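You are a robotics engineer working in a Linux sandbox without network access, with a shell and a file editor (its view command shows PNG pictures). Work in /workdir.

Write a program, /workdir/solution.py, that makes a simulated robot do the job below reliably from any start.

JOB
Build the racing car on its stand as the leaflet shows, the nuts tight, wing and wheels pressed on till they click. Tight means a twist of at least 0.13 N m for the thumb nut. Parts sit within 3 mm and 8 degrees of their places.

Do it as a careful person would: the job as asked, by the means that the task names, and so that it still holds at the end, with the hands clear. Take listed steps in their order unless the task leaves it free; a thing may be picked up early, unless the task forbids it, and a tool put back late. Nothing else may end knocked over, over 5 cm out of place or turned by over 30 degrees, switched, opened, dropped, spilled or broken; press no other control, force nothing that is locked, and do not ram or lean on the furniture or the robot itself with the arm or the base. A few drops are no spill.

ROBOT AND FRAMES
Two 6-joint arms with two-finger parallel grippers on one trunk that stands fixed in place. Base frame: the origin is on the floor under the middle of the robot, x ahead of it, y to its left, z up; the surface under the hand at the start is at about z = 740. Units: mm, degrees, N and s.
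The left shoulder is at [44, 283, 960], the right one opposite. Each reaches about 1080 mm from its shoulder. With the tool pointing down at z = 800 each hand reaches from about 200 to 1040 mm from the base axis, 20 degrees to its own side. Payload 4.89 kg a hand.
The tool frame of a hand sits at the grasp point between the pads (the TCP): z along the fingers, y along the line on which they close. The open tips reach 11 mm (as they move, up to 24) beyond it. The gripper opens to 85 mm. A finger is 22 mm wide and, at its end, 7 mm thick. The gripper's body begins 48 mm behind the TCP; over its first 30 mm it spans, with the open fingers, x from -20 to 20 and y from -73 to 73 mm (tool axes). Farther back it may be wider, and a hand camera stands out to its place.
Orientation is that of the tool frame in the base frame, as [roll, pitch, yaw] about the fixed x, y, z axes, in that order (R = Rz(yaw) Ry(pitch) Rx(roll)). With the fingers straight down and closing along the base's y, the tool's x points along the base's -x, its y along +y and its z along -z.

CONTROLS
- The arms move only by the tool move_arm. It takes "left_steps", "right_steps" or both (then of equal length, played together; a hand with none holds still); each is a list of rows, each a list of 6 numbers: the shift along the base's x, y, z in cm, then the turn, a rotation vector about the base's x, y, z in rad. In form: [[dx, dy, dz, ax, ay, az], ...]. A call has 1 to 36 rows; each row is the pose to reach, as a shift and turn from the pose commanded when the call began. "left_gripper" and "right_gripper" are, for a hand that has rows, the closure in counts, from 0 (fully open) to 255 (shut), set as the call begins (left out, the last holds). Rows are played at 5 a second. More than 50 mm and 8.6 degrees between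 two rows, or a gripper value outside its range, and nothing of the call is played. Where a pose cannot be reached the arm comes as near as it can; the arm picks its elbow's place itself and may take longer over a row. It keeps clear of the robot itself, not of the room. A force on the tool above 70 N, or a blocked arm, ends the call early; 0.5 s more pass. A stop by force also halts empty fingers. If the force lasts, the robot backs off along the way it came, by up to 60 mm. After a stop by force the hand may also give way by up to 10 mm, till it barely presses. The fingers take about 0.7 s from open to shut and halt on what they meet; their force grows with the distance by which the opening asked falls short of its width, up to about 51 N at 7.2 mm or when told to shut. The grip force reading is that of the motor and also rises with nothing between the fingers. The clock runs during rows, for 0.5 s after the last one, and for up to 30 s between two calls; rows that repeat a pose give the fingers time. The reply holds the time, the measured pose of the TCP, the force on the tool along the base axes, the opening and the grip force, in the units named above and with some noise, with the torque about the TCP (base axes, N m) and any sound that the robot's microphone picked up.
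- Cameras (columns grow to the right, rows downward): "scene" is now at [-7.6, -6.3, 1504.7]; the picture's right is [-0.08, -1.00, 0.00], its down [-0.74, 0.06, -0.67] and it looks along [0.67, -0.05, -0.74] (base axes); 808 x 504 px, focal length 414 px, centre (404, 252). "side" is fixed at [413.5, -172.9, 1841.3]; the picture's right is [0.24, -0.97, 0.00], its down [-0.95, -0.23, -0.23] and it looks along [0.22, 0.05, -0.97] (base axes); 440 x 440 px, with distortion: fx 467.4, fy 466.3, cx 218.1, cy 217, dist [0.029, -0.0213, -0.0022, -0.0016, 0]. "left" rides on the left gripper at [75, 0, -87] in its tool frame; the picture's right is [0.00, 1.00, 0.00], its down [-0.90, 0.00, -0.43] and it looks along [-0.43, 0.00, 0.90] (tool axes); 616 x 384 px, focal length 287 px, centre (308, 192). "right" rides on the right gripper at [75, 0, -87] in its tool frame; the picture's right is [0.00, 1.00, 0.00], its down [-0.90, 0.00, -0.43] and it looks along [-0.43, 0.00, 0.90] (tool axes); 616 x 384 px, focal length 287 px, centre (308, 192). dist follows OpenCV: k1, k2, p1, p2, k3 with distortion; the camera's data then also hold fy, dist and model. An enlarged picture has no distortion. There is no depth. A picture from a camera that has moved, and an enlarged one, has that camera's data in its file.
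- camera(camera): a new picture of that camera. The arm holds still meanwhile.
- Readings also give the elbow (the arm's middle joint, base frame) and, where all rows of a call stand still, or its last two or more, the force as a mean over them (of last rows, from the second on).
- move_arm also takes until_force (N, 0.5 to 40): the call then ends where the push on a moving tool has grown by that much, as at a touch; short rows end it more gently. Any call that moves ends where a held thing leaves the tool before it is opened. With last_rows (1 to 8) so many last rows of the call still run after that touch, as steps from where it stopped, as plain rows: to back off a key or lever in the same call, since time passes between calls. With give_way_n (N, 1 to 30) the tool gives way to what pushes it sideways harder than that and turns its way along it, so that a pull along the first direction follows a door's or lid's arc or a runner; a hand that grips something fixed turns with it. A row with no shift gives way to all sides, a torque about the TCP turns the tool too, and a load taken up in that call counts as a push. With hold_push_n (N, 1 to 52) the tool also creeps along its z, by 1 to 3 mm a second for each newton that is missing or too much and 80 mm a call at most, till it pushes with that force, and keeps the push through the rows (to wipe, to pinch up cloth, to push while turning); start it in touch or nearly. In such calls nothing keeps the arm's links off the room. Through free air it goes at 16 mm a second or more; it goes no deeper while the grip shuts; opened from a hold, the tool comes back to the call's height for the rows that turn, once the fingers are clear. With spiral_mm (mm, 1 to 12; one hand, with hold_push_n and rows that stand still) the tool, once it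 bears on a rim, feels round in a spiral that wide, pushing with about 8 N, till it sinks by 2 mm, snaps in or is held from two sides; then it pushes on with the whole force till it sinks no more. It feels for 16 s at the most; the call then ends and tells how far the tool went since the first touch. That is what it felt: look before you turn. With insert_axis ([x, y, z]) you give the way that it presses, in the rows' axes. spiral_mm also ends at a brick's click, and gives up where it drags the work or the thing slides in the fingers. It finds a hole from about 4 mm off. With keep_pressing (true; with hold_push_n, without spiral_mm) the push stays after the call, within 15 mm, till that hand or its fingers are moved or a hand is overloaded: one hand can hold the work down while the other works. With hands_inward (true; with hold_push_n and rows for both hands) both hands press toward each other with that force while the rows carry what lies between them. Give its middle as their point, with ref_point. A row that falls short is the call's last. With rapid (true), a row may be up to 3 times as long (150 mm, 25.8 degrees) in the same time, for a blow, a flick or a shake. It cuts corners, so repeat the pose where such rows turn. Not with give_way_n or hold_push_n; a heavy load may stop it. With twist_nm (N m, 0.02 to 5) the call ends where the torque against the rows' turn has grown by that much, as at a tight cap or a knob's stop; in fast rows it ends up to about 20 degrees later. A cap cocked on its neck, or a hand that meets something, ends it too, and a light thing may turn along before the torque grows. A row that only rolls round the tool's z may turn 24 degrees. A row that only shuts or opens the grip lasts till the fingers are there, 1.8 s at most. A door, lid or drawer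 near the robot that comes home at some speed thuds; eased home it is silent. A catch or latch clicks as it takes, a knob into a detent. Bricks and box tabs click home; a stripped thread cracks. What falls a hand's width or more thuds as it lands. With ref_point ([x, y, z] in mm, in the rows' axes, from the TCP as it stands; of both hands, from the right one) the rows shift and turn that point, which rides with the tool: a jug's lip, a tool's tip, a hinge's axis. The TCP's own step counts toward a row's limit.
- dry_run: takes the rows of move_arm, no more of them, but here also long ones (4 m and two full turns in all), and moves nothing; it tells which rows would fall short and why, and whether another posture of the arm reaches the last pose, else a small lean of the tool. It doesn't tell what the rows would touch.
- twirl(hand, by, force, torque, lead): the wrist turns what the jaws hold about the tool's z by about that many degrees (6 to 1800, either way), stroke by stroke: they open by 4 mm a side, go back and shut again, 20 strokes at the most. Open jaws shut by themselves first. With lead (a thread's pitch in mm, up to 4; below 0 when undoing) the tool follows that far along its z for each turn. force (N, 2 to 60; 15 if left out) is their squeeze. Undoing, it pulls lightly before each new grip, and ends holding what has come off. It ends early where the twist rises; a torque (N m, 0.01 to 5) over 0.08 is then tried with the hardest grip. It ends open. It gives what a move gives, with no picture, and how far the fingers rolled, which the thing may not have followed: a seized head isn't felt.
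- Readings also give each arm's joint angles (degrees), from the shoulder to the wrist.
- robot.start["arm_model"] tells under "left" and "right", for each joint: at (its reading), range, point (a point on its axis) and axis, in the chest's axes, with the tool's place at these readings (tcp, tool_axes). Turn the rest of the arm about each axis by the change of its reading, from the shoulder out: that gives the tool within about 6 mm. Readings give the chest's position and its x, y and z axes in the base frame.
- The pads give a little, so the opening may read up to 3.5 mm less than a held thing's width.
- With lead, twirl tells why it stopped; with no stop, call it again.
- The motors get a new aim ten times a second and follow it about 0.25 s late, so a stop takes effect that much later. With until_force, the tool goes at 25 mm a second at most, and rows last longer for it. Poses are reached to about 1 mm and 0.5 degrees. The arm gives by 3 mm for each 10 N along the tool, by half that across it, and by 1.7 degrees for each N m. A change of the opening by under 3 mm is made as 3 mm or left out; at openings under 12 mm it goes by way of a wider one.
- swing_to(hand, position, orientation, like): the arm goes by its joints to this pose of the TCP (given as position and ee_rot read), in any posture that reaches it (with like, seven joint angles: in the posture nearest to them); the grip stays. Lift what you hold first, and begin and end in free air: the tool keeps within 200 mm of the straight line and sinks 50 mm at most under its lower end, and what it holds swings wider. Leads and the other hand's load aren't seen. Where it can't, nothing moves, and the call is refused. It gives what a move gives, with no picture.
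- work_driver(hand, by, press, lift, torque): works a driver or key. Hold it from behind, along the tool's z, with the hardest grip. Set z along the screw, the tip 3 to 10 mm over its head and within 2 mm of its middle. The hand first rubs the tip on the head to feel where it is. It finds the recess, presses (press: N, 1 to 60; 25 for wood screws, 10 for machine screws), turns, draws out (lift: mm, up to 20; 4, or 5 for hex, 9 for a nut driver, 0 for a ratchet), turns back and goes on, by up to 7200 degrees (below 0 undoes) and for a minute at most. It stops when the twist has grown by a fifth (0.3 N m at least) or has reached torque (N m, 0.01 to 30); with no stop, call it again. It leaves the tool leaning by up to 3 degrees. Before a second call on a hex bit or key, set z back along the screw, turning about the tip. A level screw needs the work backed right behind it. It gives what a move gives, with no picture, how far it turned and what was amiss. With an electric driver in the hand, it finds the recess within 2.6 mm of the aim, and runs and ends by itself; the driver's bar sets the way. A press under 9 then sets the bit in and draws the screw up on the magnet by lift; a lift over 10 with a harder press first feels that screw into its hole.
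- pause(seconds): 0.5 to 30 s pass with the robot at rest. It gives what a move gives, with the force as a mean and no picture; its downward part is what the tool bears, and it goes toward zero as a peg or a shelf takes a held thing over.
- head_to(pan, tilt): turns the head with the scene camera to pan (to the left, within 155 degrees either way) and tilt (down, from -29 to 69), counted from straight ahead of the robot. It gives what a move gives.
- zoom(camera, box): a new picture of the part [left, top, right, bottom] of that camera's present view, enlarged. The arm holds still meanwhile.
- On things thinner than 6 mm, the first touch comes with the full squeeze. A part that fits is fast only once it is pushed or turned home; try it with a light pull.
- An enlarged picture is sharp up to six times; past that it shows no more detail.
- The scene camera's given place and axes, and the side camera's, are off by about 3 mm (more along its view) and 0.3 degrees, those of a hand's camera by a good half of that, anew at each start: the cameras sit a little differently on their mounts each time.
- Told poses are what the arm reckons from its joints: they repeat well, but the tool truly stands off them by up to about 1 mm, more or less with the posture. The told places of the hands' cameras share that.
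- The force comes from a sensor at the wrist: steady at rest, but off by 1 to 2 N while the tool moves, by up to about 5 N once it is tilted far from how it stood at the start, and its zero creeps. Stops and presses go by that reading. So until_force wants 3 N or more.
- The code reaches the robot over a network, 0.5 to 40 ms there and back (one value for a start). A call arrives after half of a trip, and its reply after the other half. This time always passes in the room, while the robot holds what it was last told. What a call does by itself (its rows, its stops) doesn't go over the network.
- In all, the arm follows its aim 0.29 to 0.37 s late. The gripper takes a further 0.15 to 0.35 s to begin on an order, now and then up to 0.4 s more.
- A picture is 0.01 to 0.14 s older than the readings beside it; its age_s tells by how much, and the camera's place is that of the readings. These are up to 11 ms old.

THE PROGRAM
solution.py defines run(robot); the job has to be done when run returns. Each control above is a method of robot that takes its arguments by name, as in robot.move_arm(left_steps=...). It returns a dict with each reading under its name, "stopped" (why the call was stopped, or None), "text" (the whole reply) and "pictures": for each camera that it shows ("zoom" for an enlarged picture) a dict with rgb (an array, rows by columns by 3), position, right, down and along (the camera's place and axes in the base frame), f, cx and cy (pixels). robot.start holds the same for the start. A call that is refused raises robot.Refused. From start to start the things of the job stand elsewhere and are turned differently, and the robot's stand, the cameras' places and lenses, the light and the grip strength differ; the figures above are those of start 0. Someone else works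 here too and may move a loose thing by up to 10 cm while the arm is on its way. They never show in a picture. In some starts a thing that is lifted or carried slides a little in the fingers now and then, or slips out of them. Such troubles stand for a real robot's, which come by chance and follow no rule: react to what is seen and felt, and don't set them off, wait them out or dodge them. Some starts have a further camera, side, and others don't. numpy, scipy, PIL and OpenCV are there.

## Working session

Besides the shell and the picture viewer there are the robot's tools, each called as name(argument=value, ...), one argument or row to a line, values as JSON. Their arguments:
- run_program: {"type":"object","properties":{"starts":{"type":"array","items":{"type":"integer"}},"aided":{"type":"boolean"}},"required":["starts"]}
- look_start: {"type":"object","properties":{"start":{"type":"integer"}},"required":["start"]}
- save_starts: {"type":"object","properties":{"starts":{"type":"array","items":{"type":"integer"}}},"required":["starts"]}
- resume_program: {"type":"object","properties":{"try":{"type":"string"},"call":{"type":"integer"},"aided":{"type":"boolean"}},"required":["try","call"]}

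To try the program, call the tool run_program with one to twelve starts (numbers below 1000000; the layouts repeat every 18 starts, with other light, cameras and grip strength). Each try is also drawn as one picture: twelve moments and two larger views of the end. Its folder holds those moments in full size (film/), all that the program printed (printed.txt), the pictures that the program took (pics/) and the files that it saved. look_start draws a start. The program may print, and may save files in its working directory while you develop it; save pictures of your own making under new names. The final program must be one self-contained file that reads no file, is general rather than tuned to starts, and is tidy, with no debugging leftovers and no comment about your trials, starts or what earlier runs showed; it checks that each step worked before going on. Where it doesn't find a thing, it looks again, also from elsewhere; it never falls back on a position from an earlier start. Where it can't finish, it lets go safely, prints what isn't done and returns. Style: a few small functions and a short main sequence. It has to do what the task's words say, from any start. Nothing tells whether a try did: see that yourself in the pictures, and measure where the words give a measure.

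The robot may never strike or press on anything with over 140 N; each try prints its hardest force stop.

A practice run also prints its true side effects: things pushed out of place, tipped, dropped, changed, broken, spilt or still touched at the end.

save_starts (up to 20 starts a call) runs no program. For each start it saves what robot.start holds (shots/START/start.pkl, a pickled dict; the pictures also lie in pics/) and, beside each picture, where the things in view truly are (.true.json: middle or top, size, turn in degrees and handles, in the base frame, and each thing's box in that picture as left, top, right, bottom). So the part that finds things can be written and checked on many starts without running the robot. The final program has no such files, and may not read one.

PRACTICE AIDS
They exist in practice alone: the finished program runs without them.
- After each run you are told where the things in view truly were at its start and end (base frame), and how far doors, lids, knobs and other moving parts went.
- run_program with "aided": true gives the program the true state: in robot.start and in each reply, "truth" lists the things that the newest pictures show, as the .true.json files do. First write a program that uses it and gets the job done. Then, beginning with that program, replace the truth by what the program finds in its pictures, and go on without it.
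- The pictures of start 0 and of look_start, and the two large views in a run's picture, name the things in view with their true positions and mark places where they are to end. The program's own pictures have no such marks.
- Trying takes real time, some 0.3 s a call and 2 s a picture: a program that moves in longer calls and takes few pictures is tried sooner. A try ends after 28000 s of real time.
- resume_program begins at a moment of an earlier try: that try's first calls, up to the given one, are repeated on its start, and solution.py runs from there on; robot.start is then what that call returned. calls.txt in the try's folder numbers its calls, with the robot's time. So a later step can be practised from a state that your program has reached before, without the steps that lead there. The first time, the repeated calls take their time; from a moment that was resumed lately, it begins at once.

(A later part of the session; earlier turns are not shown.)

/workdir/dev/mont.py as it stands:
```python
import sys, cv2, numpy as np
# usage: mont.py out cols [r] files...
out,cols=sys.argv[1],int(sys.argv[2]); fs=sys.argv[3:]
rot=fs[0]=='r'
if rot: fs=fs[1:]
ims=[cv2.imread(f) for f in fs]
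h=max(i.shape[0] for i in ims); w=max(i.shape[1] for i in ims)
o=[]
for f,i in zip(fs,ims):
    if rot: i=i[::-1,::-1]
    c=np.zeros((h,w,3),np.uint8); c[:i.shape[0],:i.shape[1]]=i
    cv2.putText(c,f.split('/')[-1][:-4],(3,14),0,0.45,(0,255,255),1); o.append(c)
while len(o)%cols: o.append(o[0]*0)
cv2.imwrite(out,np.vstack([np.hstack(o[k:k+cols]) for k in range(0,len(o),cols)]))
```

run_program(
  starts=[151,152,153,154,155,156],
)

```text
start 151: the program ran to its end; ended at 1352 s after 696 calls; force stops 0; side effects: none; picture: runs/078_start151/film.png
truly, at the start (base frame, mm): car battery middle [623.0, 29.0, 751.0], turned -1.0 degrees; finned controller middle [748.0, -11.0, 751.0], turned 79.0 degrees; small receiver middle [692.0, -245.0, 749.0], turned -70.0 degrees; steering servo middle [623.0, -190.0, 757.0], turned -117.0 degrees; car motor middle [788.0, 48.0, 753.0], turned 155.0 degrees; battery strap middle [668.0, 240.0, 747.0], turned -179.0 degrees; front bumper middle [513.0, -69.0, 748.0], turned -16.0 degrees; aerial tube middle [624.0, -375.0, 808.0], turned -103.0 degrees; racing wheel middle [403.0, 89.0, 776.0], turned 25.0 degrees; racing wheel middle [432.0, 28.0, 776.0], turned -155.0 degrees; racing wheel middle [479.0, 125.0, 776.0], turned 25.0 degrees; racing wheel middle [508.0, 64.0, 776.0], turned -155.0 degrees; thumb nut middle [646.0, -298.0, 746.0], turned -85.0 degrees; thumb nut middle [525.0, -220.0, 746.0], turned 127.0 degrees; rear wing middle [781.0, -257.0, 750.0], turned -108.0 degrees; wheel board middle [455.0, 76.0, 746.0], turned -65.0 degrees
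truly, at the end (base frame, mm): car battery middle [655.0, -66.0, 794.0], turned 91.0 degrees; finned controller middle [697.0, -114.0, 794.0], turned 91.0 degrees; small receiver middle [657.0, -115.0, 792.0], turned -89.0 degrees; steering servo middle [610.0, -116.0, 800.0], turned -89.0 degrees; car motor middle [739.0, -89.0, 797.0], turned 90.0 degrees; battery strap middle [655.0, -66.0, 812.0], turned -89.0 degrees; front bumper middle [541.0, -91.0, 791.0], turned 91.0 degrees; aerial tube middle [738.0, -126.0, 843.0], turned -86.0 degrees; racing wheel middle [568.0, -22.0, 796.0], turned 1.0 degrees; racing wheel middle [770.0, -157.0, 796.0], turned -179.0 degrees; racing wheel middle [768.0, -19.0, 796.0], turned 1.0 degrees; racing wheel middle [570.0, -160.0, 796.0], turned -179.0 degrees; thumb nut middle [714.0, -65.0, 815.0], turned -80.0 degrees; thumb nut middle [596.0, -67.0, 815.0], turned 119.0 degrees; rear wing middle [799.0, -88.0, 840.0], turned -89.0 degrees; brown mailer right front ear middle [498.0, 549.0, 741.0], turned to -0.0 degrees (shut 90.0, open 0.0)
truly, parts that move: brown mailer right front ear turns from 90 (shut) to 0 (open) degrees: -0 at the start, -0 to -0 on the way, -0 at the end
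Setback: the motor slipped out of the fingers.
Setback: the wheel slipped out of the fingers.
The car is built.

start 152: the program ran to its end; ended at 1261 s after 570 calls; force stops 0; side effects: none; picture: runs/078_start152/film.png
truly, at the start (base frame, mm): car battery middle [731.0, 343.0, 751.0], turned -8.0 degrees; finned controller middle [692.0, 237.0, 751.0], turned -126.0 degrees; small receiver middle [647.0, 32.0, 749.0], turned -89.0 degrees; steering servo middle [390.0, 124.0, 757.0], turned -82.0 degrees; car motor middle [564.0, -14.0, 753.0], turned -169.0 degrees; battery strap middle [823.0, 407.0, 747.0], turned 12.0 degrees; front bumper middle [480.0, 39.0, 748.0], turned -100.0 degrees; aerial tube middle [676.0, -78.0, 808.0], turned -125.0 degrees; racing wheel middle [474.0, 278.0, 776.0], turned 26.0 degrees; racing wheel middle [504.0, 217.0, 776.0], turned -154.0 degrees; racing wheel middle [550.0, 315.0, 776.0], turned 26.0 degrees; racing wheel middle [580.0, 254.0, 776.0], turned -154.0 degrees; thumb nut middle [526.0, 33.0, 746.0], turned 115.0 degrees; thumb nut middle [550.0, -98.0, 746.0], turned 109.0 degrees; rear wing middle [748.0, -172.0, 750.0], turned 87.0 degrees; mended receiver middle [590.0, 566.0, 752.0], turned -86.0 degrees
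truly, at the end (base frame, mm): car battery middle [604.0, 134.0, 794.0], turned -89.0 degrees; finned controller middle [647.0, 86.0, 794.0], turned -89.0 degrees; small receiver middle [607.0, 85.0, 792.0], turned -89.0 degrees; steering servo middle [561.0, 85.0, 800.0], turned -89.0 degrees; car motor middle [689.0, 111.0, 798.0], turned -89.0 degrees; battery strap middle [604.0, 134.0, 812.0], turned 91.0 degrees; front bumper middle [491.0, 109.0, 791.0], turned -89.0 degrees; aerial tube middle [689.0, 74.0, 843.0], turned -112.0 degrees; racing wheel middle [518.0, 178.0, 796.0], turned 1.0 degrees; racing wheel middle [720.0, 43.0, 796.0], turned -179.0 degrees; racing wheel middle [718.0, 181.0, 796.0], turned -180.0 degrees; racing wheel middle [520.0, 40.0, 796.0], turned -179.0 degrees; thumb nut middle [663.0, 135.0, 815.0], turned -7.0 degrees; thumb nut middle [545.0, 133.0, 815.0], turned 131.0 degrees; rear wing middle [749.0, 112.0, 840.0], turned -89.0 degrees; propeller duct middle [545.0, -408.0, 754.0], turned -90.0 degrees
The car is built.

start 153: the program ran to its end; ended at 1202 s after 521 calls; force stops 0; side effects: none; picture: runs/078_start153/film.png
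truly, at the start (base frame, mm): car battery middle [633.0, 350.0, 751.0], turned -84.0 degrees; finned controller middle [666.0, -203.0, 751.0], turned 9.0 degrees; small receiver middle [722.0, -176.0, 749.0], turned -61.0 degrees; steering servo middle [559.0, -96.0, 757.0], turned 177.0 degrees; car motor middle [570.0, -3.0, 753.0], turned -84.0 degrees; battery strap middle [775.0, 267.0, 747.0], turned -154.0 degrees; front bumper middle [577.0, -285.0, 748.0], turned -22.0 degrees; aerial tube middle [699.0, -278.0, 808.0], turned -77.0 degrees; racing wheel middle [586.0, 262.0, 776.0], turned -1.0 degrees; racing wheel middle [586.0, 194.0, 776.0], turned 180.0 degrees; racing wheel middle [670.0, 262.0, 776.0], turned -1.0 degrees; racing wheel middle [670.0, 194.0, 776.0], turned 180.0 degrees; thumb nut middle [649.0, -76.0, 746.0], turned -153.0 degrees; thumb nut middle [845.0, -260.0, 746.0], turned -74.0 degrees; rear wing middle [767.0, -82.0, 750.0], turned -24.0 degrees; wheel board middle [627.0, 228.0, 746.0], turned -91.0 degrees
truly, at the end (base frame, mm): car battery middle [704.0, 34.0, 794.0], turned -89.0 degrees; finned controller middle [746.0, -14.0, 794.0], turned 91.0 degrees; small receiver middle [706.0, -14.0, 792.0], turned -89.0 degrees; steering servo middle [659.0, -15.0, 800.0], turned -90.0 degrees; car motor middle [787.0, 11.0, 798.0], turned -89.0 degrees; battery strap middle [704.0, 34.0, 812.0], turned -89.0 degrees; front bumper middle [590.0, 8.0, 791.0], turned 91.0 degrees; aerial tube middle [787.0, -26.0, 843.0], turned -56.0 degrees; racing wheel middle [816.0, 81.0, 796.0], turned 1.0 degrees; racing wheel middle [618.0, -60.0, 796.0], turned -179.0 degrees; racing wheel middle [616.0, 78.0, 796.0], turned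 1.0 degrees; racing wheel middle [818.0, -57.0, 796.0], turned -179.0 degrees; thumb nut middle [644.0, 33.0, 815.0], turned -82.0 degrees; thumb nut middle [762.0, 35.0, 815.0], turned -51.0 degrees; rear wing middle [847.0, 12.0, 840.0], turned -89.0 degrees; brown mailer right front ear middle [548.0, 649.0, 741.0], turned to -0.0 degrees (shut 90.0, open 0.0)
truly, parts that move: brown mailer right front ear turns from 90 (shut) to 0 (open) degrees: -0 at the start, -0 to -0 on the way, -0 at the end
The car is built.

start 154: the program ran to its end; ended at 1960 s after 993 calls; force stops 0; side effects: none; picture: runs/078_start154/film.png
truly, at the start (base frame, mm): car battery middle [722.0, 264.0, 751.0], turned 32.0 degrees; finned controller middle [575.0, -14.0, 751.0], turned -16.0 degrees; small receiver middle [668.0, 41.0, 749.0], turned 17.0 degrees; steering servo middle [573.0, -138.0, 757.0], turned -71.0 degrees; car motor middle [520.0, -349.0, 753.0], turned -73.0 degrees; battery strap middle [722.0, 116.0, 747.0], turned -60.0 degrees; front bumper middle [916.0, -204.0, 748.0], turned -5.0 degrees; aerial tube middle [646.0, -220.0, 808.0], turned -84.0 degrees; racing wheel middle [488.0, 197.0, 776.0], turned -28.0 degrees; racing wheel middle [456.0, 137.0, 776.0], turned 152.0 degrees; racing wheel middle [562.0, 157.0, 776.0], turned -28.0 degrees; racing wheel middle [530.0, 97.0, 776.0], turned 152.0 degrees; thumb nut middle [610.0, -305.0, 746.0], turned -22.0 degrees; rear wing middle [768.0, -182.0, 750.0], turned -111.0 degrees; aerial block middle [646.0, -220.0, 751.0], turned -84.0 degrees; propeller duct middle [595.0, -442.0, 754.0], turned -90.0 degrees
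truly, at the end (base frame, mm): car battery middle [653.0, -17.0, 794.0], turned 91.0 degrees; finned controller middle [696.0, -64.0, 794.0], turned -89.0 degrees; small receiver middle [656.0, -65.0, 792.0], turned -89.0 degrees; steering servo middle [608.0, -66.0, 800.0], turned -89.0 degrees; car motor middle [737.0, -39.0, 798.0], turned -89.0 degrees; battery strap middle [653.0, -17.0, 812.0], turned 91.0 degrees; front bumper middle [540.0, -42.0, 791.0], turned 91.0 degrees; aerial tube middle [737.0, -76.0, 843.0], turned -80.0 degrees; racing wheel middle [766.0, 30.0, 796.0], turned 1.0 degrees; racing wheel middle [568.0, -110.0, 796.0], turned -179.0 degrees; racing wheel middle [566.0, 28.0, 796.0], turned 1.0 degrees; racing wheel middle [768.0, -108.0, 796.0], turned -179.0 degrees; thumb nut middle [594.0, -17.0, 815.0], turned 41.0 degrees; thumb nut middle [712.0, -15.0, 815.0], turned -17.0 degrees; rear wing middle [797.0, -38.0, 840.0], turned -89.0 degrees; brown mailer right front ear middle [498.0, 599.0, 741.0], turned to -0.0 degrees (shut 90.0, open 0.0)
truly, parts that move: brown mailer right front ear turns from 90 (shut) to 0 (open) degrees: -0 at the start, -0 to -0 on the way, -0 at the end; brown mailer right inner wall turns from 90 (shut) to 0 (open) degrees: -0 at the start, -0 to -0 on the way, -0 at the end
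Setback: the receiver slipped out of the fingers.
Setback: the fingers missed the strap.
Setback: the strap slipped out of the fingers.
Setback: the fingers missed the strap.
The car is built.

start 155: the program ran to its end; ended at 773 s after 451 calls; force stops 0; side effects: none; picture: runs/078_start155/film.png
truly, at the start (base frame, mm): car battery middle [835.0, 137.0, 751.0], turned 6.0 degrees; finned controller middle [830.0, 18.0, 751.0], turned 75.0 degrees; small receiver middle [742.0, -185.0, 749.0], turned -49.0 degrees; steering servo middle [604.0, -342.0, 757.0], turned -2.0 degrees; car motor middle [771.0, 25.0, 753.0], turned 87.0 degrees; battery strap middle [977.0, 178.0, 747.0], turned -92.0 degrees; front bumper middle [734.0, -273.0, 748.0], turned -110.0 degrees; aerial tube middle [768.0, -394.0, 808.0], turned -62.0 degrees; racing wheel middle [542.0, 94.0, 776.0], turned -4.0 degrees; racing wheel middle [537.0, 27.0, 776.0], turned 176.0 degrees; racing wheel middle [626.0, 88.0, 776.0], turned -4.0 degrees; racing wheel middle [621.0, 20.0, 776.0], turned 176.0 degrees; thumb nut middle [594.0, -195.0, 746.0], turned 29.0 degrees; rear wing middle [833.0, -289.0, 750.0], turned -87.0 degrees; wheel board middle [580.0, 57.0, 746.0], turned -94.0 degrees; propeller duct middle [645.0, -492.0, 754.0], turned -90.0 degrees
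truly, at the end (base frame, mm): car battery middle [704.0, -66.0, 794.0], turned 90.0 degrees; finned controller middle [745.0, -115.0, 794.0], turned 90.0 degrees; small receiver middle [706.0, -115.0, 792.0], turned -90.0 degrees; steering servo middle [658.0, -116.0, 800.0], turned -90.0 degrees; car motor middle [787.0, -90.0, 798.0], turned 90.0 degrees; battery strap middle [976.0, 168.0, 747.0], turned -92.0 degrees; front bumper middle [734.0, -273.0, 748.0], turned -110.0 degrees; aerial tube middle [768.0, -394.0, 808.0], turned -62.0 degrees; racing wheel middle [542.0, 94.0, 776.0], turned -4.0 degrees; racing wheel middle [537.0, 27.0, 776.0], turned 176.0 degrees; racing wheel middle [626.0, 88.0, 776.0], turned -4.0 degrees; racing wheel middle [621.0, 20.0, 776.0], turned 176.0 degrees; thumb nut middle [594.0, -195.0, 746.0], turned 29.0 degrees; thumb nut middle [458.0, 30.0, 746.0], turned 18.0 degrees; rear wing middle [833.0, -289.0, 750.0], turned -87.0 degrees; brown mailer right front ear middle [548.0, 549.0, 741.0], turned to -0.0 degrees (shut 90.0, open 0.0)
truly, parts that move: brown mailer right front ear turns from 90 (shut) to 0 (open) degrees: -0 at the start, -0 to -0 on the way, -0 at the end; brown mailer front wall turns from 90 (shut) to 0 (open) degrees: 0 at the start, 0 to 0 on the way, 0 at the end
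Setback: the battery slipped out of the fingers.
Setback: the strap cannot be got at.
Setback: the strap cannot be got at.
Setback: the strap cannot be got at.
Setback: the strap cannot be got at.
Setback: the strap cannot be got at.
Setback: the strap cannot be got at.
Setback: the strap cannot be got at.
Setback: the strap cannot be got at.
Stopped because the strap cannot be got at. Not done: strap, thumb nut, thumb nut, aerial, wing, bumper, wheel, wheel, wheel, wheel.

start 156: the program ran to its end; ended at 1506 s after 708 calls; force stops 0; side effects: none; picture: runs/078_start156/film.png
truly, at the start (base frame, mm): car battery middle [809.0, 336.0, 751.0], turned -91.0 degrees; finned controller middle [466.0, -60.0, 751.0], turned 9.0 degrees; small receiver middle [902.0, -7.0, 749.0], turned -132.0 degrees; steering servo middle [580.0, 55.0, 757.0], turned 44.0 degrees; car motor middle [770.0, 216.0, 753.0], turned -31.0 degrees; battery strap middle [869.0, 234.0, 747.0], turned 45.0 degrees; front bumper middle [830.0, -31.0, 748.0], turned -120.0 degrees; aerial tube middle [867.0, -169.0, 808.0], turned -125.0 degrees; racing wheel middle [548.0, 215.0, 776.0], turned 16.0 degrees; racing wheel middle [566.0, 150.0, 776.0], turned -164.0 degrees; racing wheel middle [629.0, 238.0, 776.0], turned 16.0 degrees; racing wheel middle [647.0, 172.0, 776.0], turned -164.0 degrees; thumb nut middle [551.0, -99.0, 746.0], turned 41.0 degrees; thumb nut middle [522.0, -177.0, 746.0], turned 91.0 degrees; rear wing middle [698.0, -48.0, 750.0], turned 160.0 degrees; propeller duct middle [695.0, -342.0, 754.0], turned -90.0 degrees
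truly, at the end (base frame, mm): car battery middle [753.0, 84.0, 794.0], turned -89.0 degrees; finned controller middle [796.0, 35.0, 794.0], turned -89.0 degrees; small receiver middle [756.0, 35.0, 792.0], turned -89.0 degrees; steering servo middle [709.0, 34.0, 800.0], turned -89.0 degrees; car motor middle [837.0, 61.0, 797.0], turned -88.0 degrees; battery strap middle [753.0, 84.0, 812.0], turned 91.0 degrees; front bumper middle [639.0, 59.0, 791.0], turned 91.0 degrees; aerial tube middle [837.0, 24.0, 843.0], turned -121.0 degrees; racing wheel middle [666.0, 127.0, 796.0], turned 1.0 degrees; racing wheel middle [868.0, -7.0, 796.0], turned -179.0 degrees; racing wheel middle [866.0, 130.0, 796.0], turned -179.0 degrees; racing wheel middle [668.0, -10.0, 796.0], turned -179.0 degrees; thumb nut middle [694.0, 83.0, 815.0], turned 35.0 degrees; thumb nut middle [812.0, 85.0, 815.0], turned 102.0 degrees; rear wing middle [897.0, 62.0, 840.0], turned -89.0 degrees; brown mailer right front ear middle [598.0, 699.0, 741.0], turned to -0.0 degrees (shut 90.0, open 0.0)
truly, parts that move: brown mailer right front ear turns from 90 (shut) to 0 (open) degrees: -0 at the start, -0 to -0 on the way, -0 at the end
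Setback: the receiver is no longer where it was.
Setback: the battery slipped out of the fingers.
The car is built.
```

View /workdir/runs/078_start155/film.png

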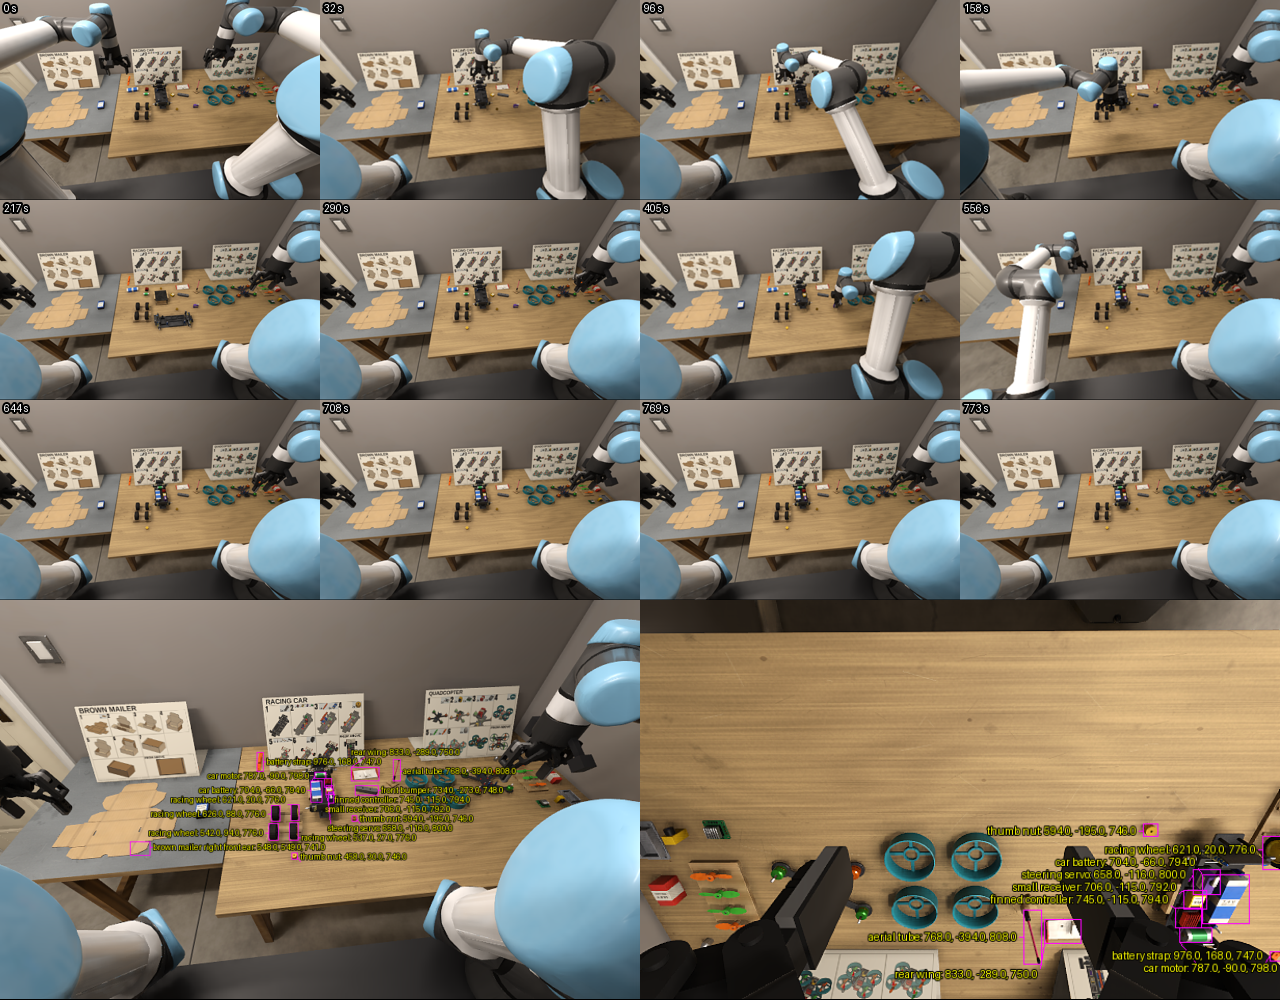

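```bash
cd /workdir; ls runs/078_start155/pics | tail -30; tail -70 runs/078_start155/calls.txt | tr '\n' ';'; cat src/b_models.py | grep -n -A8 "LEAFLET\|BACKDROP"; ls dev; cat dev/pj.py; ls -d runs/*_start{11,29,47,65,83,101,119,137}
```

```text
455_zoom.json
455_zoom.png
458_zoom.json
458_zoom.png
461_zoom.json
461_zoom.png
464_zoom.json
464_zoom.png
467_zoom.json
467_zoom.png
470_zoom.json
470_zoom.png
473_zoom.json
473_zoom.png
476_zoom.json
476_zoom.png
479_zoom.json
479_zoom.png
483_zoom.json
483_zoom.png
487_zoom.json
487_zoom.png
490_zoom.json
490_zoom.png
492_scene.json
492_scene.png
493_scene.json
493_scene.png
494_scene.json
494_scene.png
382 670.0 s move_arm;383 671.0 s pause;384 671.0 s zoom;385 673.0 s move_arm;386 674.0 s pause;387 674.1 s zoom;388 677.6 s move_arm;389 678.6 s pause;390 678.7 s zoom;391 682.0 s move_arm;392 683.0 s pause;393 683.0 s zoom;394 684.8 s move_arm;395 685.9 s pause;396 685.9 s zoom;397 690.3 s move_arm;398 694.4 s move_arm;399 695.5 s pause;400 695.5 s zoom;401 698.3 s move_arm;402 699.3 s pause;403 699.3 s zoom;404 705.7 s move_arm;405 705.8 s camera;406 707.6 s camera;407 709.5 s camera;408 712.5 s move_arm;409 713.5 s pause;410 713.6 s zoom;411 715.6 s move_arm;412 716.7 s pause;413 716.7 s zoom;414 718.9 s move_arm;415 720.0 s pause;416 720.0 s zoom;417 722.1 s move_arm;418 723.1 s pause;419 723.1 s zoom;420 726.7 s move_arm;421 727.8 s pause;422 727.8 s zoom;423 730.5 s move_arm;424 731.5 s pause;425 731.5 s zoom;426 733.3 s move_arm;427 734.4 s pause;428 734.4 s zoom;429 736.4 s move_arm;430 737.4 s pause;431 737.5 s zoom;432 741.0 s move_arm;433 742.0 s pause;434 742.1 s zoom;435 745.4 s move_arm;436 746.4 s pause;437 746.4 s zoom;438 748.2 s move_arm;439 749.2 s pause;440 749.3 s zoom;441 753.7 s move_arm;442 757.8 s move_arm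;443 758.8 s pause;444 758.9 s zoom;445 761.6 s move_arm;446 762.6 s pause;447 762.7 s zoom;448 769.1 s move_arm;449 769.2 s camera;450 771.0 s camera;451 772.7 s camera;48:LEAFLET = Model(Solid([(0, 180), (265, 325), (265, 327), (0, 374)], -210, 210, "y", "white"), spacing=8)
49-# The wall behind the stand, and the strips before it where the neighbouring work places have their leaflets.
50:BACKDROP = Model(box(370, 900, -1100, 1100, 0, 800),
51-                 *[Solid([(0, 170), (275, 320), (275, 370), (0, 370)], s * 460, s * 1100, "y") for s in BOTH])
52-RACK = Model(box(-38, 38, -24, 42, -36, -22))
53-BLOCK = Model(rod("z", 0, 0, 27, -8, 2), rod("z", 0, 0, 9, 2, 14))
54-
55-# A part's frame has the chassis's axes once the part is in place.
56-CONTROLLER = Model(box(-14.95, 14.95, -12.9, 12.9, 0, 14, "dark", 1.5),
57-                   *[box(-13.65, 13.65, k * 3.84 - 0.9, k * 3.84 + 0.9, 14, 22.75, "red") for k in range(-3, 4)])
58-RECEIVER = Model(box(-14.85, 14.85, -10.85, 10.85, 0, 18.45, "yellow", 1.5),
ba.py
build.py
cal.pkl
cal2.pkl
calls.py
dimfit.py
e1.py
e2.py
fit_chassis.py
fit_parts.py
hold_045_start36.pkl
hold_045_start43.pkl
hold_045_start50.pkl
hold_045_start53.pkl
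jumps.py
lg.sh
lg2.sh
lib.py
mont.py
own.py
pic.py
pj.py
replay.py
slips.py
snap.py
sub.py
t1.py
t2.py
t3.py
t4.py
t5.py
t6.py
t7.py
t8.py
t9.py
t_all.py
t_bat.py
t_cal.py
t_car.py
t_car2.py
t_car3.py
t_car4.py
t_chassis.py
t_det.py
t_det2.py
t_ev.py
t_fing.py
t_flip.py
t_flipseat.py
t_fork.py
t_fork2.py
t_hold.py
t_hold2.py
t_ins.py
t_jam.py
t_jump.py
t_lay.py
t_leaf.py
t_lift.py
t_mc.py
t_over.py
t_plan.py
t_r2.py
t_rec.py
t_room.py
t_route.py
t_same.py
t_show.py
t_slide.py
t_sq.py
t_touch.py
t_wide.py
tcalls.py
tr.py
wrap.py
x1.py
x2.py
x3.py
x4.py
x5.py
x6.py
xbump.py
xc.py
xcreep.py
xdrag.py
xdrop.py
xhaz.py
xhaz2.py
xhaz3.py
xlib.py
xprobe.py
xrefit.py
xs1.py
xs2.py
xsq.py
xstep.py
xtumble.py
"""views from a run's pics/*.json"""
from lib import *
import json, glob
def pview(f,gains=None):
    j=json.load(open(f[:-4]+'.json')); rgb=cv2.imread(f)[...,::-1]
    P=shift(*j['position']); P[:3,:3]=Rotation.from_matrix(np.c_[j['right'],j['down'],j['along']]).as_matrix()
    c=Camera.__new__(Camera); c.gains=gains
    return c.view(dict(j,rgb=rgb),P)
runs/003_start11
runs/004_start11
runs/005_start11
runs/006_start11
runs/007_start11
runs/008_start11
runs/011_start11
runs/051_start83
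runs/054_start101
runs/066_start119
runs/069_start137ls: cannot access 'runs/*_start29': No such file or directory
ls: cannot access 'runs/*_start47': No such file or directory
ls: cannot access 'runs/*_start65': No such file or directory
```

```bash
cd /workdir && cat dev/own.py dev/replay.py; cat src/e_parts.py; sed -n 1,75p src/d_motion.py
```

```text
"""replays a run with its own solution.py: m=load(run); hook things; replay(m,run,n,state)"""
import types,glob,sys
class Off:
    offline=True; Refused=KeyError
    def __getattr__(s,n): raise SystemExit('end of the record')
def load(run):
    m=types.ModuleType('own_'+run); sys.modules[m.__name__]=m; f=glob.glob(f'/workdir/runs/{run}*/solution.py')[0]
    exec(compile(open(f).read(),f,'exec'),vars(m)); m._out=open('/dev/null','w')
    B=m.Bench.__init__
    def init(s,r): B(s,r); m.BENCH=s
    m.Bench.__init__=init
    return m
def replay(m,run,n=10**6,state=None):
    m.STATE=state and (run,state); m.REPLAY=(glob.glob(f'/workdir/runs/{run}*/log.pkl')[0],n); m.run(Off()); return m.BENCH
"""replay.py RUN [NCALLS]: runs the present sources on the recorded replies; import and use go(run, n) for the state"""
from lib import *
import lib, glob
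exec(compile(open('/workdir/dev/wrap.py').read(),'wrap.py','exec'),vars(lib))
class Off:
    offline=True; Refused=KeyError
    def __getattr__(s,n): raise SystemExit('end of the record')
_B=lib.Bench.__init__
def _init(s,r): _B(s,r); lib.BENCH=s
lib.Bench.__init__=_init
def go(run,n=10**6,state=None):
    lib.STATE=state and (run,state); lib.REPLAY=(glob.glob(f'/workdir/runs/{run}*/log.pkl')[0],n); lib.run(Off()); return lib.BENCH
if __name__=='__main__': go(sys.argv[1],int(sys.argv[2]) if sys.argv[2:] else 10**6)
VERD=[]
_v=lib.verdict
def _vv(view,model,colour,pose,*a):
    r=_v(view,model,colour,pose,*a); VERD.append((len(lib._S.log)-1,view,model,colour,r[1],r[0])); return r
lib.verdict=_vv
def tile(v,model,pose,text='',size=300,cl=True):
    p=v.cut(apply(pose,model.middle),model.reach+12,(model.reach+12)*2/size); p.blockers=v.blockers
    a=overlay(p,[(model,pose)]); cv2.putText(a,text,(2,12),0,.45,(0,255,255),1); c=classes(p); hd=p.hidden(apply(pose,model.middle)[2]-2); c[hd]=c[hd]//2+60
    a=cv2.resize(a,(size,size)); c=cv2.resize(c,(size,size))
    return np.hstack([a,c]) if cl else a
def best_at(n): return max((x for x in VERD if x[0]==n),key=lambda x:x[-1])
def quiet(): lib._out=open('/dev/null','w')


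# ---------------------------------------------------------------- the parts and their places

ONE_WAY = [np.eye(4)]
TWO_WAYS = [np.eye(4), turn("z", 180)]
UP = np.array([0.0, 0.0, 1.0])


SIDES, ENDS, BACK = (("x", 90), ("x", -90)), (("y", 90), ("y", -90)), (("x", 180),)


def any_way(axis):
    return [turn(axis, angle) for angle in range(0, 360, 15)]


@dataclass(eq=False)
class Kind:
    """A sort of part."""
    name: str
    model: Model
    colour: str             # the colour by which it is spotted
    twins: list             # turns that make no difference to it
    grips: list             # points to grip, each with the axis along which the fingers close and the width there
    tumbles: tuple          # turns from its usual way to lie to the other ones
    travel: float           # how far it slides into its place
    short: float = 0.0      # how much of that is left to do once it has been led in
    push: float = 3.0       # the force with which it is led in; more would tip the car or twist it in the fingers
    snaps: bool = False     # whether it is pressed home from there before it is let go
    inward: tuple = (0, 0, -1)
    plain: float = 0.5      # the score from which it counts as plainly seen
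    count: int = 1
    holder: Model = None    # what it stands in until it is taken

    def on_table(self, turned):
        return shift(z=-apply(turned, self.model.corners)[:, 2].min()) @ turned

    @cached_property
    def rests(self):
        """Its ways to lie, the usual one first, each as a pose over the table and the yaw after which it repeats."""
        poses = [shift(z=-(self.holder or self.model).low[2]), *(self.on_table(turn(*way)) for way in self.tumbles)]
        return [(pose, 360 // sum((pose @ twin)[2, :3] @ pose[2, :3] > 0.99 for twin in self.twins)) for pose in poses]

    def tumbled(self, pose):
        """By how many degrees a pose is off the usual way to lie."""
        return min(np.degrees(np.arccos(np.clip((pose @ twin)[2, 2], -1, 1))) for twin in self.twins)

    def leaning(self, rest):
        """Poses just over the table, level or on an edge, from which it falls into a rest."""
        yield shift(z=4) @ rest
        corners, middle = apply(rest, self.model.corners), apply(rest, self.model.middle)
        foot = corners[corners[:, 2] < 1] - middle
        for angle, yaw in product((30, 45, 60), range(0, 360, 90)):
            leant = turn("zy", (yaw, angle))
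            if apply(leant, foot)[:, 0].max() > 0.2 * np.linalg.norm(apply(leant, foot)[:, ::2], axis=1).max():
                yield shift(z=4) @ self.on_table(leant @ rest)

    @cached_property
    def holds(self):
        """The ways to hold it: the tool's pose in its frame, the width there, and how poor a hold that is."""
        holds = []
        for rank, (point, axis, width) in enumerate(self.grips):
            for lean, roll, aside, depth in product(range(0, 360, 15), (0, 180), (0, -7, 7), (9, 6, 3, 1, -1.5)):
                facing = turn("x", 90 * (axis == "z")) @ turn("zyz", (roll, 180 + lean, 90 * (axis == "x")))
                hold = shift(*point) @ facing @ shift(aside, 0, depth - tip(width))
                covers = depth + (6 - abs(aside) / 2) * abs(np.sin(np.radians(2 * lean))) >= 3
                if covers and not collide(self.model, np.eye(4), gripper(round(width + 4)), hold, 1.2):
                    holds.append((hold, width, 2 * (9 - depth) + 2 * abs(aside) + rank))
        return holds


@dataclass(eq=False)
class Thing:
    """A part with its pose. It is `sure` once a hand has seen it there from near by."""
    kind: Kind
    pose: np.ndarray
    sure: bool = False

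    @property
    def middle(self):
        return apply(self.pose, self.kind.model.middle)

    @property
    def bottom(self):
        return apply(self.pose, self.kind.model.corners)[:, 2].min()

    def holder(self):
        stands = self.kind.holder and abs(self.pose[2, 3] + self.kind.holder.low[2] - TABLE) < 2.5
        return [(self.kind.holder, self.pose)] if stands else []


chassis = Kind("chassis", CHASSIS, "dark", ONE_WAY, [((-12, -3.5, 48), "y", 20.1)], (("x", 0),), 3,
               plain=0.35, holder=STAND)
controller = Kind("controller", CONTROLLER, "red", TWO_WAYS,
                  [((0, 0, 13), "y", 25.8), ((0, 0, 13), "x", 29.9), ((0, 0, 11.4), "z", 22.7)],
                  (SIDES[0], ENDS[0], *BACK), 7, push=5.5)
receiver = Kind("receiver", RECEIVER, "yellow", ONE_WAY,
                [((0, 0, 12.5), "y", 21.7), ((0, 0, 12.5), "x", 29.7), ((0, 0, 9.3), "z", 18.6)],
                SIDES + ENDS + BACK, 7, push=5.5)
servo = Kind("servo", SERVO, "purple", ONE_WAY,
             [((0, 0, 19), "y", 15.8), ((0, 0, 16), "x", 33.9), ((0, 0, 8), "x", 33.9), ((13, 0, 13.75), "z", 27.5)],
             (*SIDES, ("y", 90), ("y", -79)), 7, push=5)
motor = Kind("motor", MOTOR, "green", TWO_WAYS,
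             [((0, 0, 21.5), "y", 44), *[((0, y, 13), "x", 26.1) for y in (0, -8, 8)]], SIDES[:1], 11.5)
battery = Kind("battery", BATTERY, "blue", TWO_WAYS,
               [*[((x, 0, 15), "y", 33.8) for x in (0, -28, 28)], ((0, 10, 11), "z", 22)], (SIDES[0], ENDS[0], *BACK),
               7, push=5.5)
strap = Kind("strap", STRAP, "orange", TWO_WAYS,
             [*[((x, 0, 11.5), "y", 11.6) for x in (0, -12, 12)], ((0, 0, 1.6), "y", 16), ((0, 3, 7.25), "z", 14.5),
              *[((x, 3, 1.6), "z", 3.2) for x in (-42, 42)]],
             (("x", 101), *BACK), 11, push=4.5)
nut = Kind("thumb nut", NUT, "yellow", any_way("z"), [((0, 0, z), "y", 18.9) for z in (7, 5)], (SIDES[0], *BACK), 8,
           short=3.7, push=4, count=2)
aerial = Kind("aerial", AERIAL, "pink", any_way("z"), [((0, 0, 104), "y", 4.4), ((0, 0, 27), "y", 9.8)],
              (("x", 91.5),), 16, plain=0.35, holder=BLOCK)
wing = Kind("wing", WING, "white", ONE_WAY,
            [((0, 0, 12.5), "y", 9.7), *[((5.3, y, 6), "x", 44.6) for y in (0, -30, 30)]],
            SIDES + ENDS[:1] + BACK, 10.2, short=2, snaps=True)
bumper = Kind("bumper", BUMPER, "grey", TWO_WAYS,
              [((0, 0, 13), "x", 20), *[((0, s * 38.5, 15), "x", 20) for s in BOTH],
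               *[((4, y, 8.2), "z", 16.4) for y in (0, -26, 26)]],
              ENDS[:1], 23, short=18)
wheel = Kind("wheel", WHEEL, "dark", any_way("y"), [((0, 0, 0), "x", 55.4), ((0, 0, 21), "y", 23.8)],
             (("x", 0), *SIDES), 15, short=4, push=5, snaps=True, inward=(0, 1, 0), count=4, holder=RACK)
# The easiest to tell come first, so that what they cover is not taken for one of the others.
KINDS = (wheel, battery, strap, wing, servo, motor, controller, aerial, receiver, nut, bumper)

# The leaflet's steps, with the seats in the chassis's frame.
STEPS = [(controller, shift(28, -25, 43)), (receiver, shift(-12, -25, 43)), (servo, shift(-56, -25, 43)),
         (motor, shift(70, 0, 44.5)), (battery, shift(-14, 24, 43)), (strap, shift(-14, 24, 65)),
         *[(nut, shift(x, y, 68.2)) for x, y in STUDS],
         (aerial, shift(69, -37, 43)), (wing, shift(124, 0, 89.8)), (bumper, shift(-128, 0, 43)),
         *[(wheel, shift(x, s * 67.4, 56) @ turn("z", 90 + s * 90)) for x in (100, -100) for s in BOTH]]


# ---------------------------------------------------------------- the arms

DOWN = turn("y", 180)


class Trouble(Exception):
    """A step did not go as planned."""


class Hopeless(Exception):
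    """The job cannot be finished."""


def posture(sign, tool):
    """The centres of the wrist's housings and its roll angle at a pose of the tool, or None out of reach."""
    shoulder, wrist = np.array([60, 420 * sign, 960]), apply(tool, (0, 0, -242))
    way = wrist - shoulder
    if np.hypot(*way[:2]) < 220:
        return None
    swing = np.arctan2(way[1], way[0]) + sign * np.arcsin(134 / np.hypot(*way[:2]))
    across = np.array([-np.sin(swing), np.cos(swing), 0])
    x, y, z = tool[:3, 2]
    link = np.array([-z * across[1], z * across[0], x * across[1] - y * across[0]])
    housing = wrist - 100 * unit(link)
    forearm = housing + 134 * sign * across
    roll = np.degrees(np.arctan2(link @ tool[:3, 1], -link @ tool[:3, 0]))
    if np.linalg.norm(link) < 0.45 or abs(roll) > 171 or not 230 < np.linalg.norm(forearm - shoulder) < 800:
        return None
    return np.array([wrist, housing, forearm]), roll


def straight(sign, start, goal, step):
    """Poses on the line to the goal, with the wrist rolling the way that its range allows; None if neither does."""
    relative = Rotation.from_matrix(start[:3, :3].T @ goal[:3, :3])
    quat = relative.as_quat(canonical=True)
    twist = 2 * np.arctan2(quat[2], quat[3])
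    swing = (relative * Rotation.from_rotvec((0, 0, -twist))).as_rotvec()
    move = goal[:3, 3] - start[:3, 3]
    for roll in (twist, twist - np.copysign(2 * np.pi, twist)):
        count = int(max(np.linalg.norm(move) / step, np.hypot(np.linalg.norm(swing), roll) / 0.14)) + 1
        poses = [shift(*move * k) @ start @ nudge([0, 0, 0, *swing * k]) @ nudge([0, 0, 0, 0, 0, roll * k])
                 for k in np.arange(1, count + 1) / count]
        if abs(roll) < 0.2:
            return poses
        before, *postures = (posture(sign, pose) for pose in (start, *poses))
        if all(postures) and np.abs(np.diff([p[1] for p in [before or postures[0], *postures]])).max() < 90:
            return poses
    return None


def play(robot, paths, opening=None, **options):
    """Moves hands through poses that lie a row apart; returns the last reply."""
    for first in range(0, max(map(len, paths.values())), 36):
        for hand, poses in paths.items():
            steps = [gap(hand.aim, pose) for pose in poses[first:first + 36]]
            options[hand.side + "_steps"] = [np.r_[move / 10, spin].tolist() for move, spin in steps]
            if opening is not None:
                options[hand.side + "_gripper"] = int(round(255 * np.clip(1 - opening / WIDEST, 0, 1)))
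        reply = robot.move_arm(**options)
        for hand, poses in paths.items():
            hand.aim = poses[first:first + 36][-1]
            hand.read(reply)
        if reply["stopped"]:
            break
    return reply


class Hand:
    """One arm with its gripper and camera.

    `aim` is the commanded pose of the tool and `pose` the measured one. While it has a `load`, `hold` is the tool's
    pose in the frame of that thing. From among things, `way_out` is the free pose to draw back to.
    """
```

```bash
cd /workdir && sed -n 255,345p runs/078_start155/calls.txt | tr '\n' ';'; echo; cat dev/t_mc.py; cat dev/t_lay.py | head -50; ls runs/078_start155/pics | grep -v zoom | grep png | tr '\n' ' '; ls runs/078_start155/film
```

```text
255 430.3 s pause;256 430.3 s zoom;257 431.5 s move_arm;258 435.0 s move_arm;259 437.2 s move_arm;260 438.7 s move_arm;261 441.4 s move_arm;262 442.5 s pause;263 442.5 s camera;264 442.5 s zoom;265 444.7 s move_arm;266 445.7 s move_arm;267 446.8 s move_arm;268 447.9 s move_arm;269 451.6 s move_arm;270 453.4 s move_arm;271 454.9 s move_arm;272 456.0 s pause;273 456.0 s camera;274 456.0 s zoom;275 461.1 s move_arm;276 463.8 s move_arm;277 468.2 s move_arm;278 469.3 s pause;279 469.3 s zoom;280 470.4 s move_arm;281 473.9 s move_arm;282 476.0 s move_arm;283 477.3 s move_arm;284 478.4 s move_arm;285 480.8 s move_arm;286 481.8 s pause;287 481.8 s zoom;288 485.4 s move_arm;289 486.4 s pause;290 486.4 s zoom;291 491.0 s move_arm;292 495.7 s move_arm;293 496.7 s pause;294 496.8 s zoom;295 497.9 s move_arm;296 501.4 s move_arm;297 503.7 s move_arm;298 505.1 s move_arm;299 509.7 s move_arm;300 510.7 s pause;301 510.7 s camera;302 510.8 s zoom;303 512.9 s move_arm;304 515.6 s move_arm;305 517.7 s move_arm;306 519.1 s move_arm;307 520.2 s pause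;308 520.2 s camera;309 520.2 s zoom;310 527.3 s move_arm;311 527.4 s camera;312 530.3 s move_arm;313 535.4 s move_arm;314 538.9 s move_arm;315 541.2 s move_arm;316 544.3 s move_arm;317 545.4 s move_arm;318 546.4 s move_arm;319 548.1 s move_arm;320 549.6 s move_arm;321 555.0 s move_arm;322 556.1 s pause;323 556.1 s zoom;324 558.5 s move_arm;325 559.5 s pause;326 559.5 s zoom;327 565.9 s move_arm;328 566.0 s camera;329 569.0 s move_arm;330 573.7 s move_arm;331 577.2 s move_arm;332 579.5 s move_arm;333 582.5 s move_arm;334 583.6 s move_arm;335 584.7 s move_arm;336 586.4 s move_arm;337 587.9 s move_arm;338 593.8 s move_arm;339 594.8 s pause;340 594.8 s zoom;341 597.6 s move_arm;342 598.6 s pause;343 598.6 s zoom;344 605.1 s move_arm;345 605.2 s camera;
"""random drops on real layouts: can the part be got at?"""
import sys; seed=int(sys.argv[1]); N=int(sys.argv[2]); sys.argv=[sys.argv[0],'nothing']
from t_flip import *
rng=np.random.default_rng(seed)
def chain_of(b,t,seat):
    kind=t.kind; hands=[h for h in b.hands if kind is not wheel or h.sign*seat[1,3]>0]; out=''
    for step in range(4):
        if g:=plan_grasp(b,t,[b.car.pose@seat],hands,True): return out+f'OK{lean(g.tool)}/{lean(g.goal@g.hold)}p{[p for h,w,p in kind.holds if h is g.hold][0]:.0f}'
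        if kind.tumbled(t.pose)>30:
            for sp,hh in product(fake_spots(b,kind,[kind.rests[-1][0]],1),hands):
                if h:=plan_handover(b,t,b.car.pose@seat,hh,(*sp[:2,3],860)): return out+'OVER'
        nb=[o for o in b.loose if o is not t and o.kind is not aerial and collide(o.kind.model,o.pose,kind.model,t.pose,45)]
        for o in (t,*nb):
            if g:=plan_move(b,o): break
        else:
            t1=time.time(); d=plan_drag(b,t)
            if not d: return out+f'STUCK {time.time()-t1:.0f}s'
            t.pose=d[3]@t.pose; out+=f'DRAG{lean(d[2])}{d[3][:2,3].round()} {time.time()-t1:.0f}s '; continue
        if o is not t: b.fixtures+=o.holder(); o.pose=g.goal; out+=f'[{o.kind.name}] '; continue
        low=apply(g.goal,kind.model.corners)[:,2].min()-740
        out+=f'{round(kind.tumbled(t.pose))}>{round(kind.tumbled(g.goal))}({lean(g.tool)}/{lean(g.goal@g.hold)}{f" h{low:.0f}" if low>1 else ""}) '
        if low>1:
            better=[r for r,_ in kind.rests[bool(kind.holder):] if kind.tumbled(r)<kind.tumbled(t.pose)-30]
            r=max(better,key=lambda r:max((r@tw)[2,:3]@g.goal[2,:3] for tw in kind.twins)); t.pose=shift(*g.goal[:2,3],740)@turn('z',heading(g.goal))@r
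        else: t.pose=g.goal
    return out+'LOOP'
B={}
for n in range(N):
    s=int(rng.integers(18)); i=int(rng.integers(15)); b=bench_of(s); t0=time.time()
    b.loose=[t for t in b.loose if not collide(t.kind.model,t.pose,CHASSIS,shift(z=-40)@b.stand,5)or t.kind is STEPS[i][0]]
    for kind,seat in STEPS[:i+1]:
        T=[t for t in b.loose if t.kind is kind]; t=T and T[0]
        if t: b.loose.remove(t); b.fixtures+=t.holder()
    if not t: continue
    b.fitted=STEPS[:i]
    for _ in range(100):
        u=rng.random(); xy=t.middle[:2]*(1-u)+u*(b.car.pose@seat)[:2,3]+rng.normal(0,40,2); rests=kind.rests[bool(kind.holder):]; ri=int(rng.integers(len(rests)))
        pose=shift(*xy,740)@turn('z',rng.uniform(0,360))@rests[ri][0]
        if not any(collide(kind.model,pose,*sh,1) for sh in b.shapes()): break
    t=Thing(kind,pose,True); b.loose.append(t)
    rel=(t.middle-b.stand[:3,3])[:2].round(); near=[{id(v):k for k,v in vars(lib).items() if isinstance(v,Model)}[id(m)] for m,p in b.shapes(t) if collide(kind.model,pose,m,p,20)]
    if near: print(s,i,kind.name,ri,rel,set(near) or '',chain_of(b,t,seat),round(time.time()-t0),flush=True)
from lib import *
import collections, json
cal=pickle.load(open('cal2.pkl','rb')); out={}
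for s in range(18):
    L=log(s); C=cal[s,'left'][0]; C=shift(round((C[0,3]-17)/50)*50+17,round((C[1,3]-10)/50)*50+10,740); T=truths(L)
    n=collections.Counter(t[0] for t in T); miss=[k for k in TR if n[k]<{'thumb nut':2,'racing wheel':4}.get(k,1)]
    near=[(k.split()[-1],*np.round(xyzh(inverse(C)@P)[[0,1,3]]).astype(int).tolist()) for k,P in T if abs((inverse(C)@P)[1,3])<100 and abs((inverse(C)@P)[0,3])<175]
    print(s,C[:2,3],'missing',miss,near)
names=collections.Counter(t['name'] for s in range(18) for p in log(s)[:3] for t in p['truth'] or [])
print(names)
print([t for t in log(0)[0]['truth'] if t['name'] not in TR])
000_left.png 000_right.png 000_scene.png 000_side.png 004_scene.png 008_left.png 021_left.png 026_right.png 039_right.png 100_right.png 105_left.png 110_right.png 115_left.png 117_scene.png 130_right.png 152_scene.png 164_right.png 188_right.png 195_right.png 198_scene.png 209_right.png 235_right.png 245_right.png 257_right.png 265_right.png 277_right.png 286_right.png 298_right.png 309_right.png 339_left.png 346_left.png 349_scene.png 367_scene.png 385_scene.png 403_scene.png 404_scene.png 447_scene.png 448_scene.png 449_scene.png 492_scene.png 493_scene.png 494_scene.png 00_0s.png
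01_32s.png
02_96s.png
03_158s.png
04_217s.png
05_290s.png
06_405s.png
07_556s.png
08_644s.png
09_708s.png
10_769s.png
11_773s.png
```

```bash
cd /workdir && ls runs/078_start155/pics | grep png | awk -F_ '$1>=346 && $1<=404' | tr '\n' ' '; cd dev; python3 mont.py /tmp/m1.png 3 $(ls ../runs/078_start155/pics/*.png | awk -F/ '{split($NF,a,"_"); if (a[1]>=349 && a[1]<=385) print}' | head -6); cat t_flip.py | head -40
```

```text
346_left.png 347_zoom.png 349_scene.png 362_zoom.png 365_zoom.png 367_scene.png 379_zoom.png 383_zoom.png 385_scene.png 397_zoom.png 401_zoom.png 403_scene.png 404_scene.png """each kind in each rest on an empty table: chain of moves to the seat"""
import sys; args=sys.argv[1:]; sys.argv=sys.argv[:1]
from t_plan import *
import lib
def fake_spots(bench,kind,ways,most):
    shapes, margin = bench.shapes() + [(CHASSIS, bench.stand)], 32
    places = sorted(product(range(-380, 40, 20), range(-320, 321, 20)), key=lambda p: np.hypot(p[0] + 150, 0.8 * p[1]))
    for way in ways:
        poses = (shift(*bench.stand[:2, 3] + place, TABLE) @ turn("z", yaw) @ way for place, yaw in product(places, (0, 90, -90, 180, 45, -45, 135, -135)))
        yield from islice(filter(lambda pose: not any(collide(kind.model, pose, *shape, margin) for shape in shapes), poses), most)
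lib.free_spots=fake_spots
lean=lambda T:round(np.degrees(np.arccos(min(1,-T[2,2]))))
def settle(kind,pose):
    rest=max((r for r,_ in kind.rests[bool(kind.holder):]),key=lambda r:max((r@t)[2,:3]@pose[2,:3] for t in kind.twins))
    return rest
for kind in KINDS:
    if args and not any(a in kind.name for a in args): continue
    i=[k for k,_ in STEPS].index(kind); seat=STEPS[i][1]
    for ri,(rest,_) in enumerate(kind.rests):
        if ri==0: continue
        res=[]; t0=time.time()
        for (x,y),yaw in (((560,-200),20),((760,200),115)):
            b=bench_of(9); b.fitted=STEPS[:i]; t=Thing(kind,shift(x,y,740)@turn('z',yaw)@rest,True); b.loose=[t]; out=''
            hands=[h for h in b.hands if kind is not wheel or h.sign*seat[1,3]>0]
            for step in range(5):
                if g:=plan_grasp(b,t,[b.car.pose@seat],hands,True): out+=f'OK{lean(g.tool)}/{lean(g.goal@g.hold)}{apply(g.hold,(0,0,tip(g.width))).round()}p{[p for h,w,p in kind.holds if h is g.hold][0]:.0f}'; break
                if kind.tumbled(t.pose)>30 and (h:=next(filter(None,(plan_handover(b,t,b.car.pose@seat,hh,(b.stand[0,3]-220,0,860)) for hh in sorted(hands,key=lambda hand: hand.sign*t.middle[1]))),None)): out+='OVER '+' '.join(f'{g.hand.side[0]}{lean(g.tool)}/{lean(g.goal@g.hold)}{apply(g.hold,(0,0,tip(g.width))).round()}' for g in h); break
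                g=plan_move(b,t)
                if not g: out+='STUCK'; break
                low=apply(g.goal,kind.model.corners)[:,2].min()-740
                out+=f'{round(kind.tumbled(t.pose))}>{round(kind.tumbled(g.goal))}({lean(g.tool)}/{lean(g.goal@g.hold)}{f" h{low:.0f}" if low>1 else ""}) '
                if low>1:
                    better=[r for r,_ in kind.rests[bool(kind.holder):] if kind.tumbled(r)<kind.tumbled(t.pose)-30]
                    r=max(better,key=lambda r:max((r@tw)[2,:3]@g.goal[2,:3] for tw in kind.twins))
                    t.pose=shift(*g.goal[:2,3],740)@turn('z',heading(g.goal))@r
                else: t.pose=g.goal
            else: out+='LOOP'
            res.append(out)
        print(kind.name,ri,' || '.join(res),f'{time.time()-t0:.0f}s',flush=True)
```

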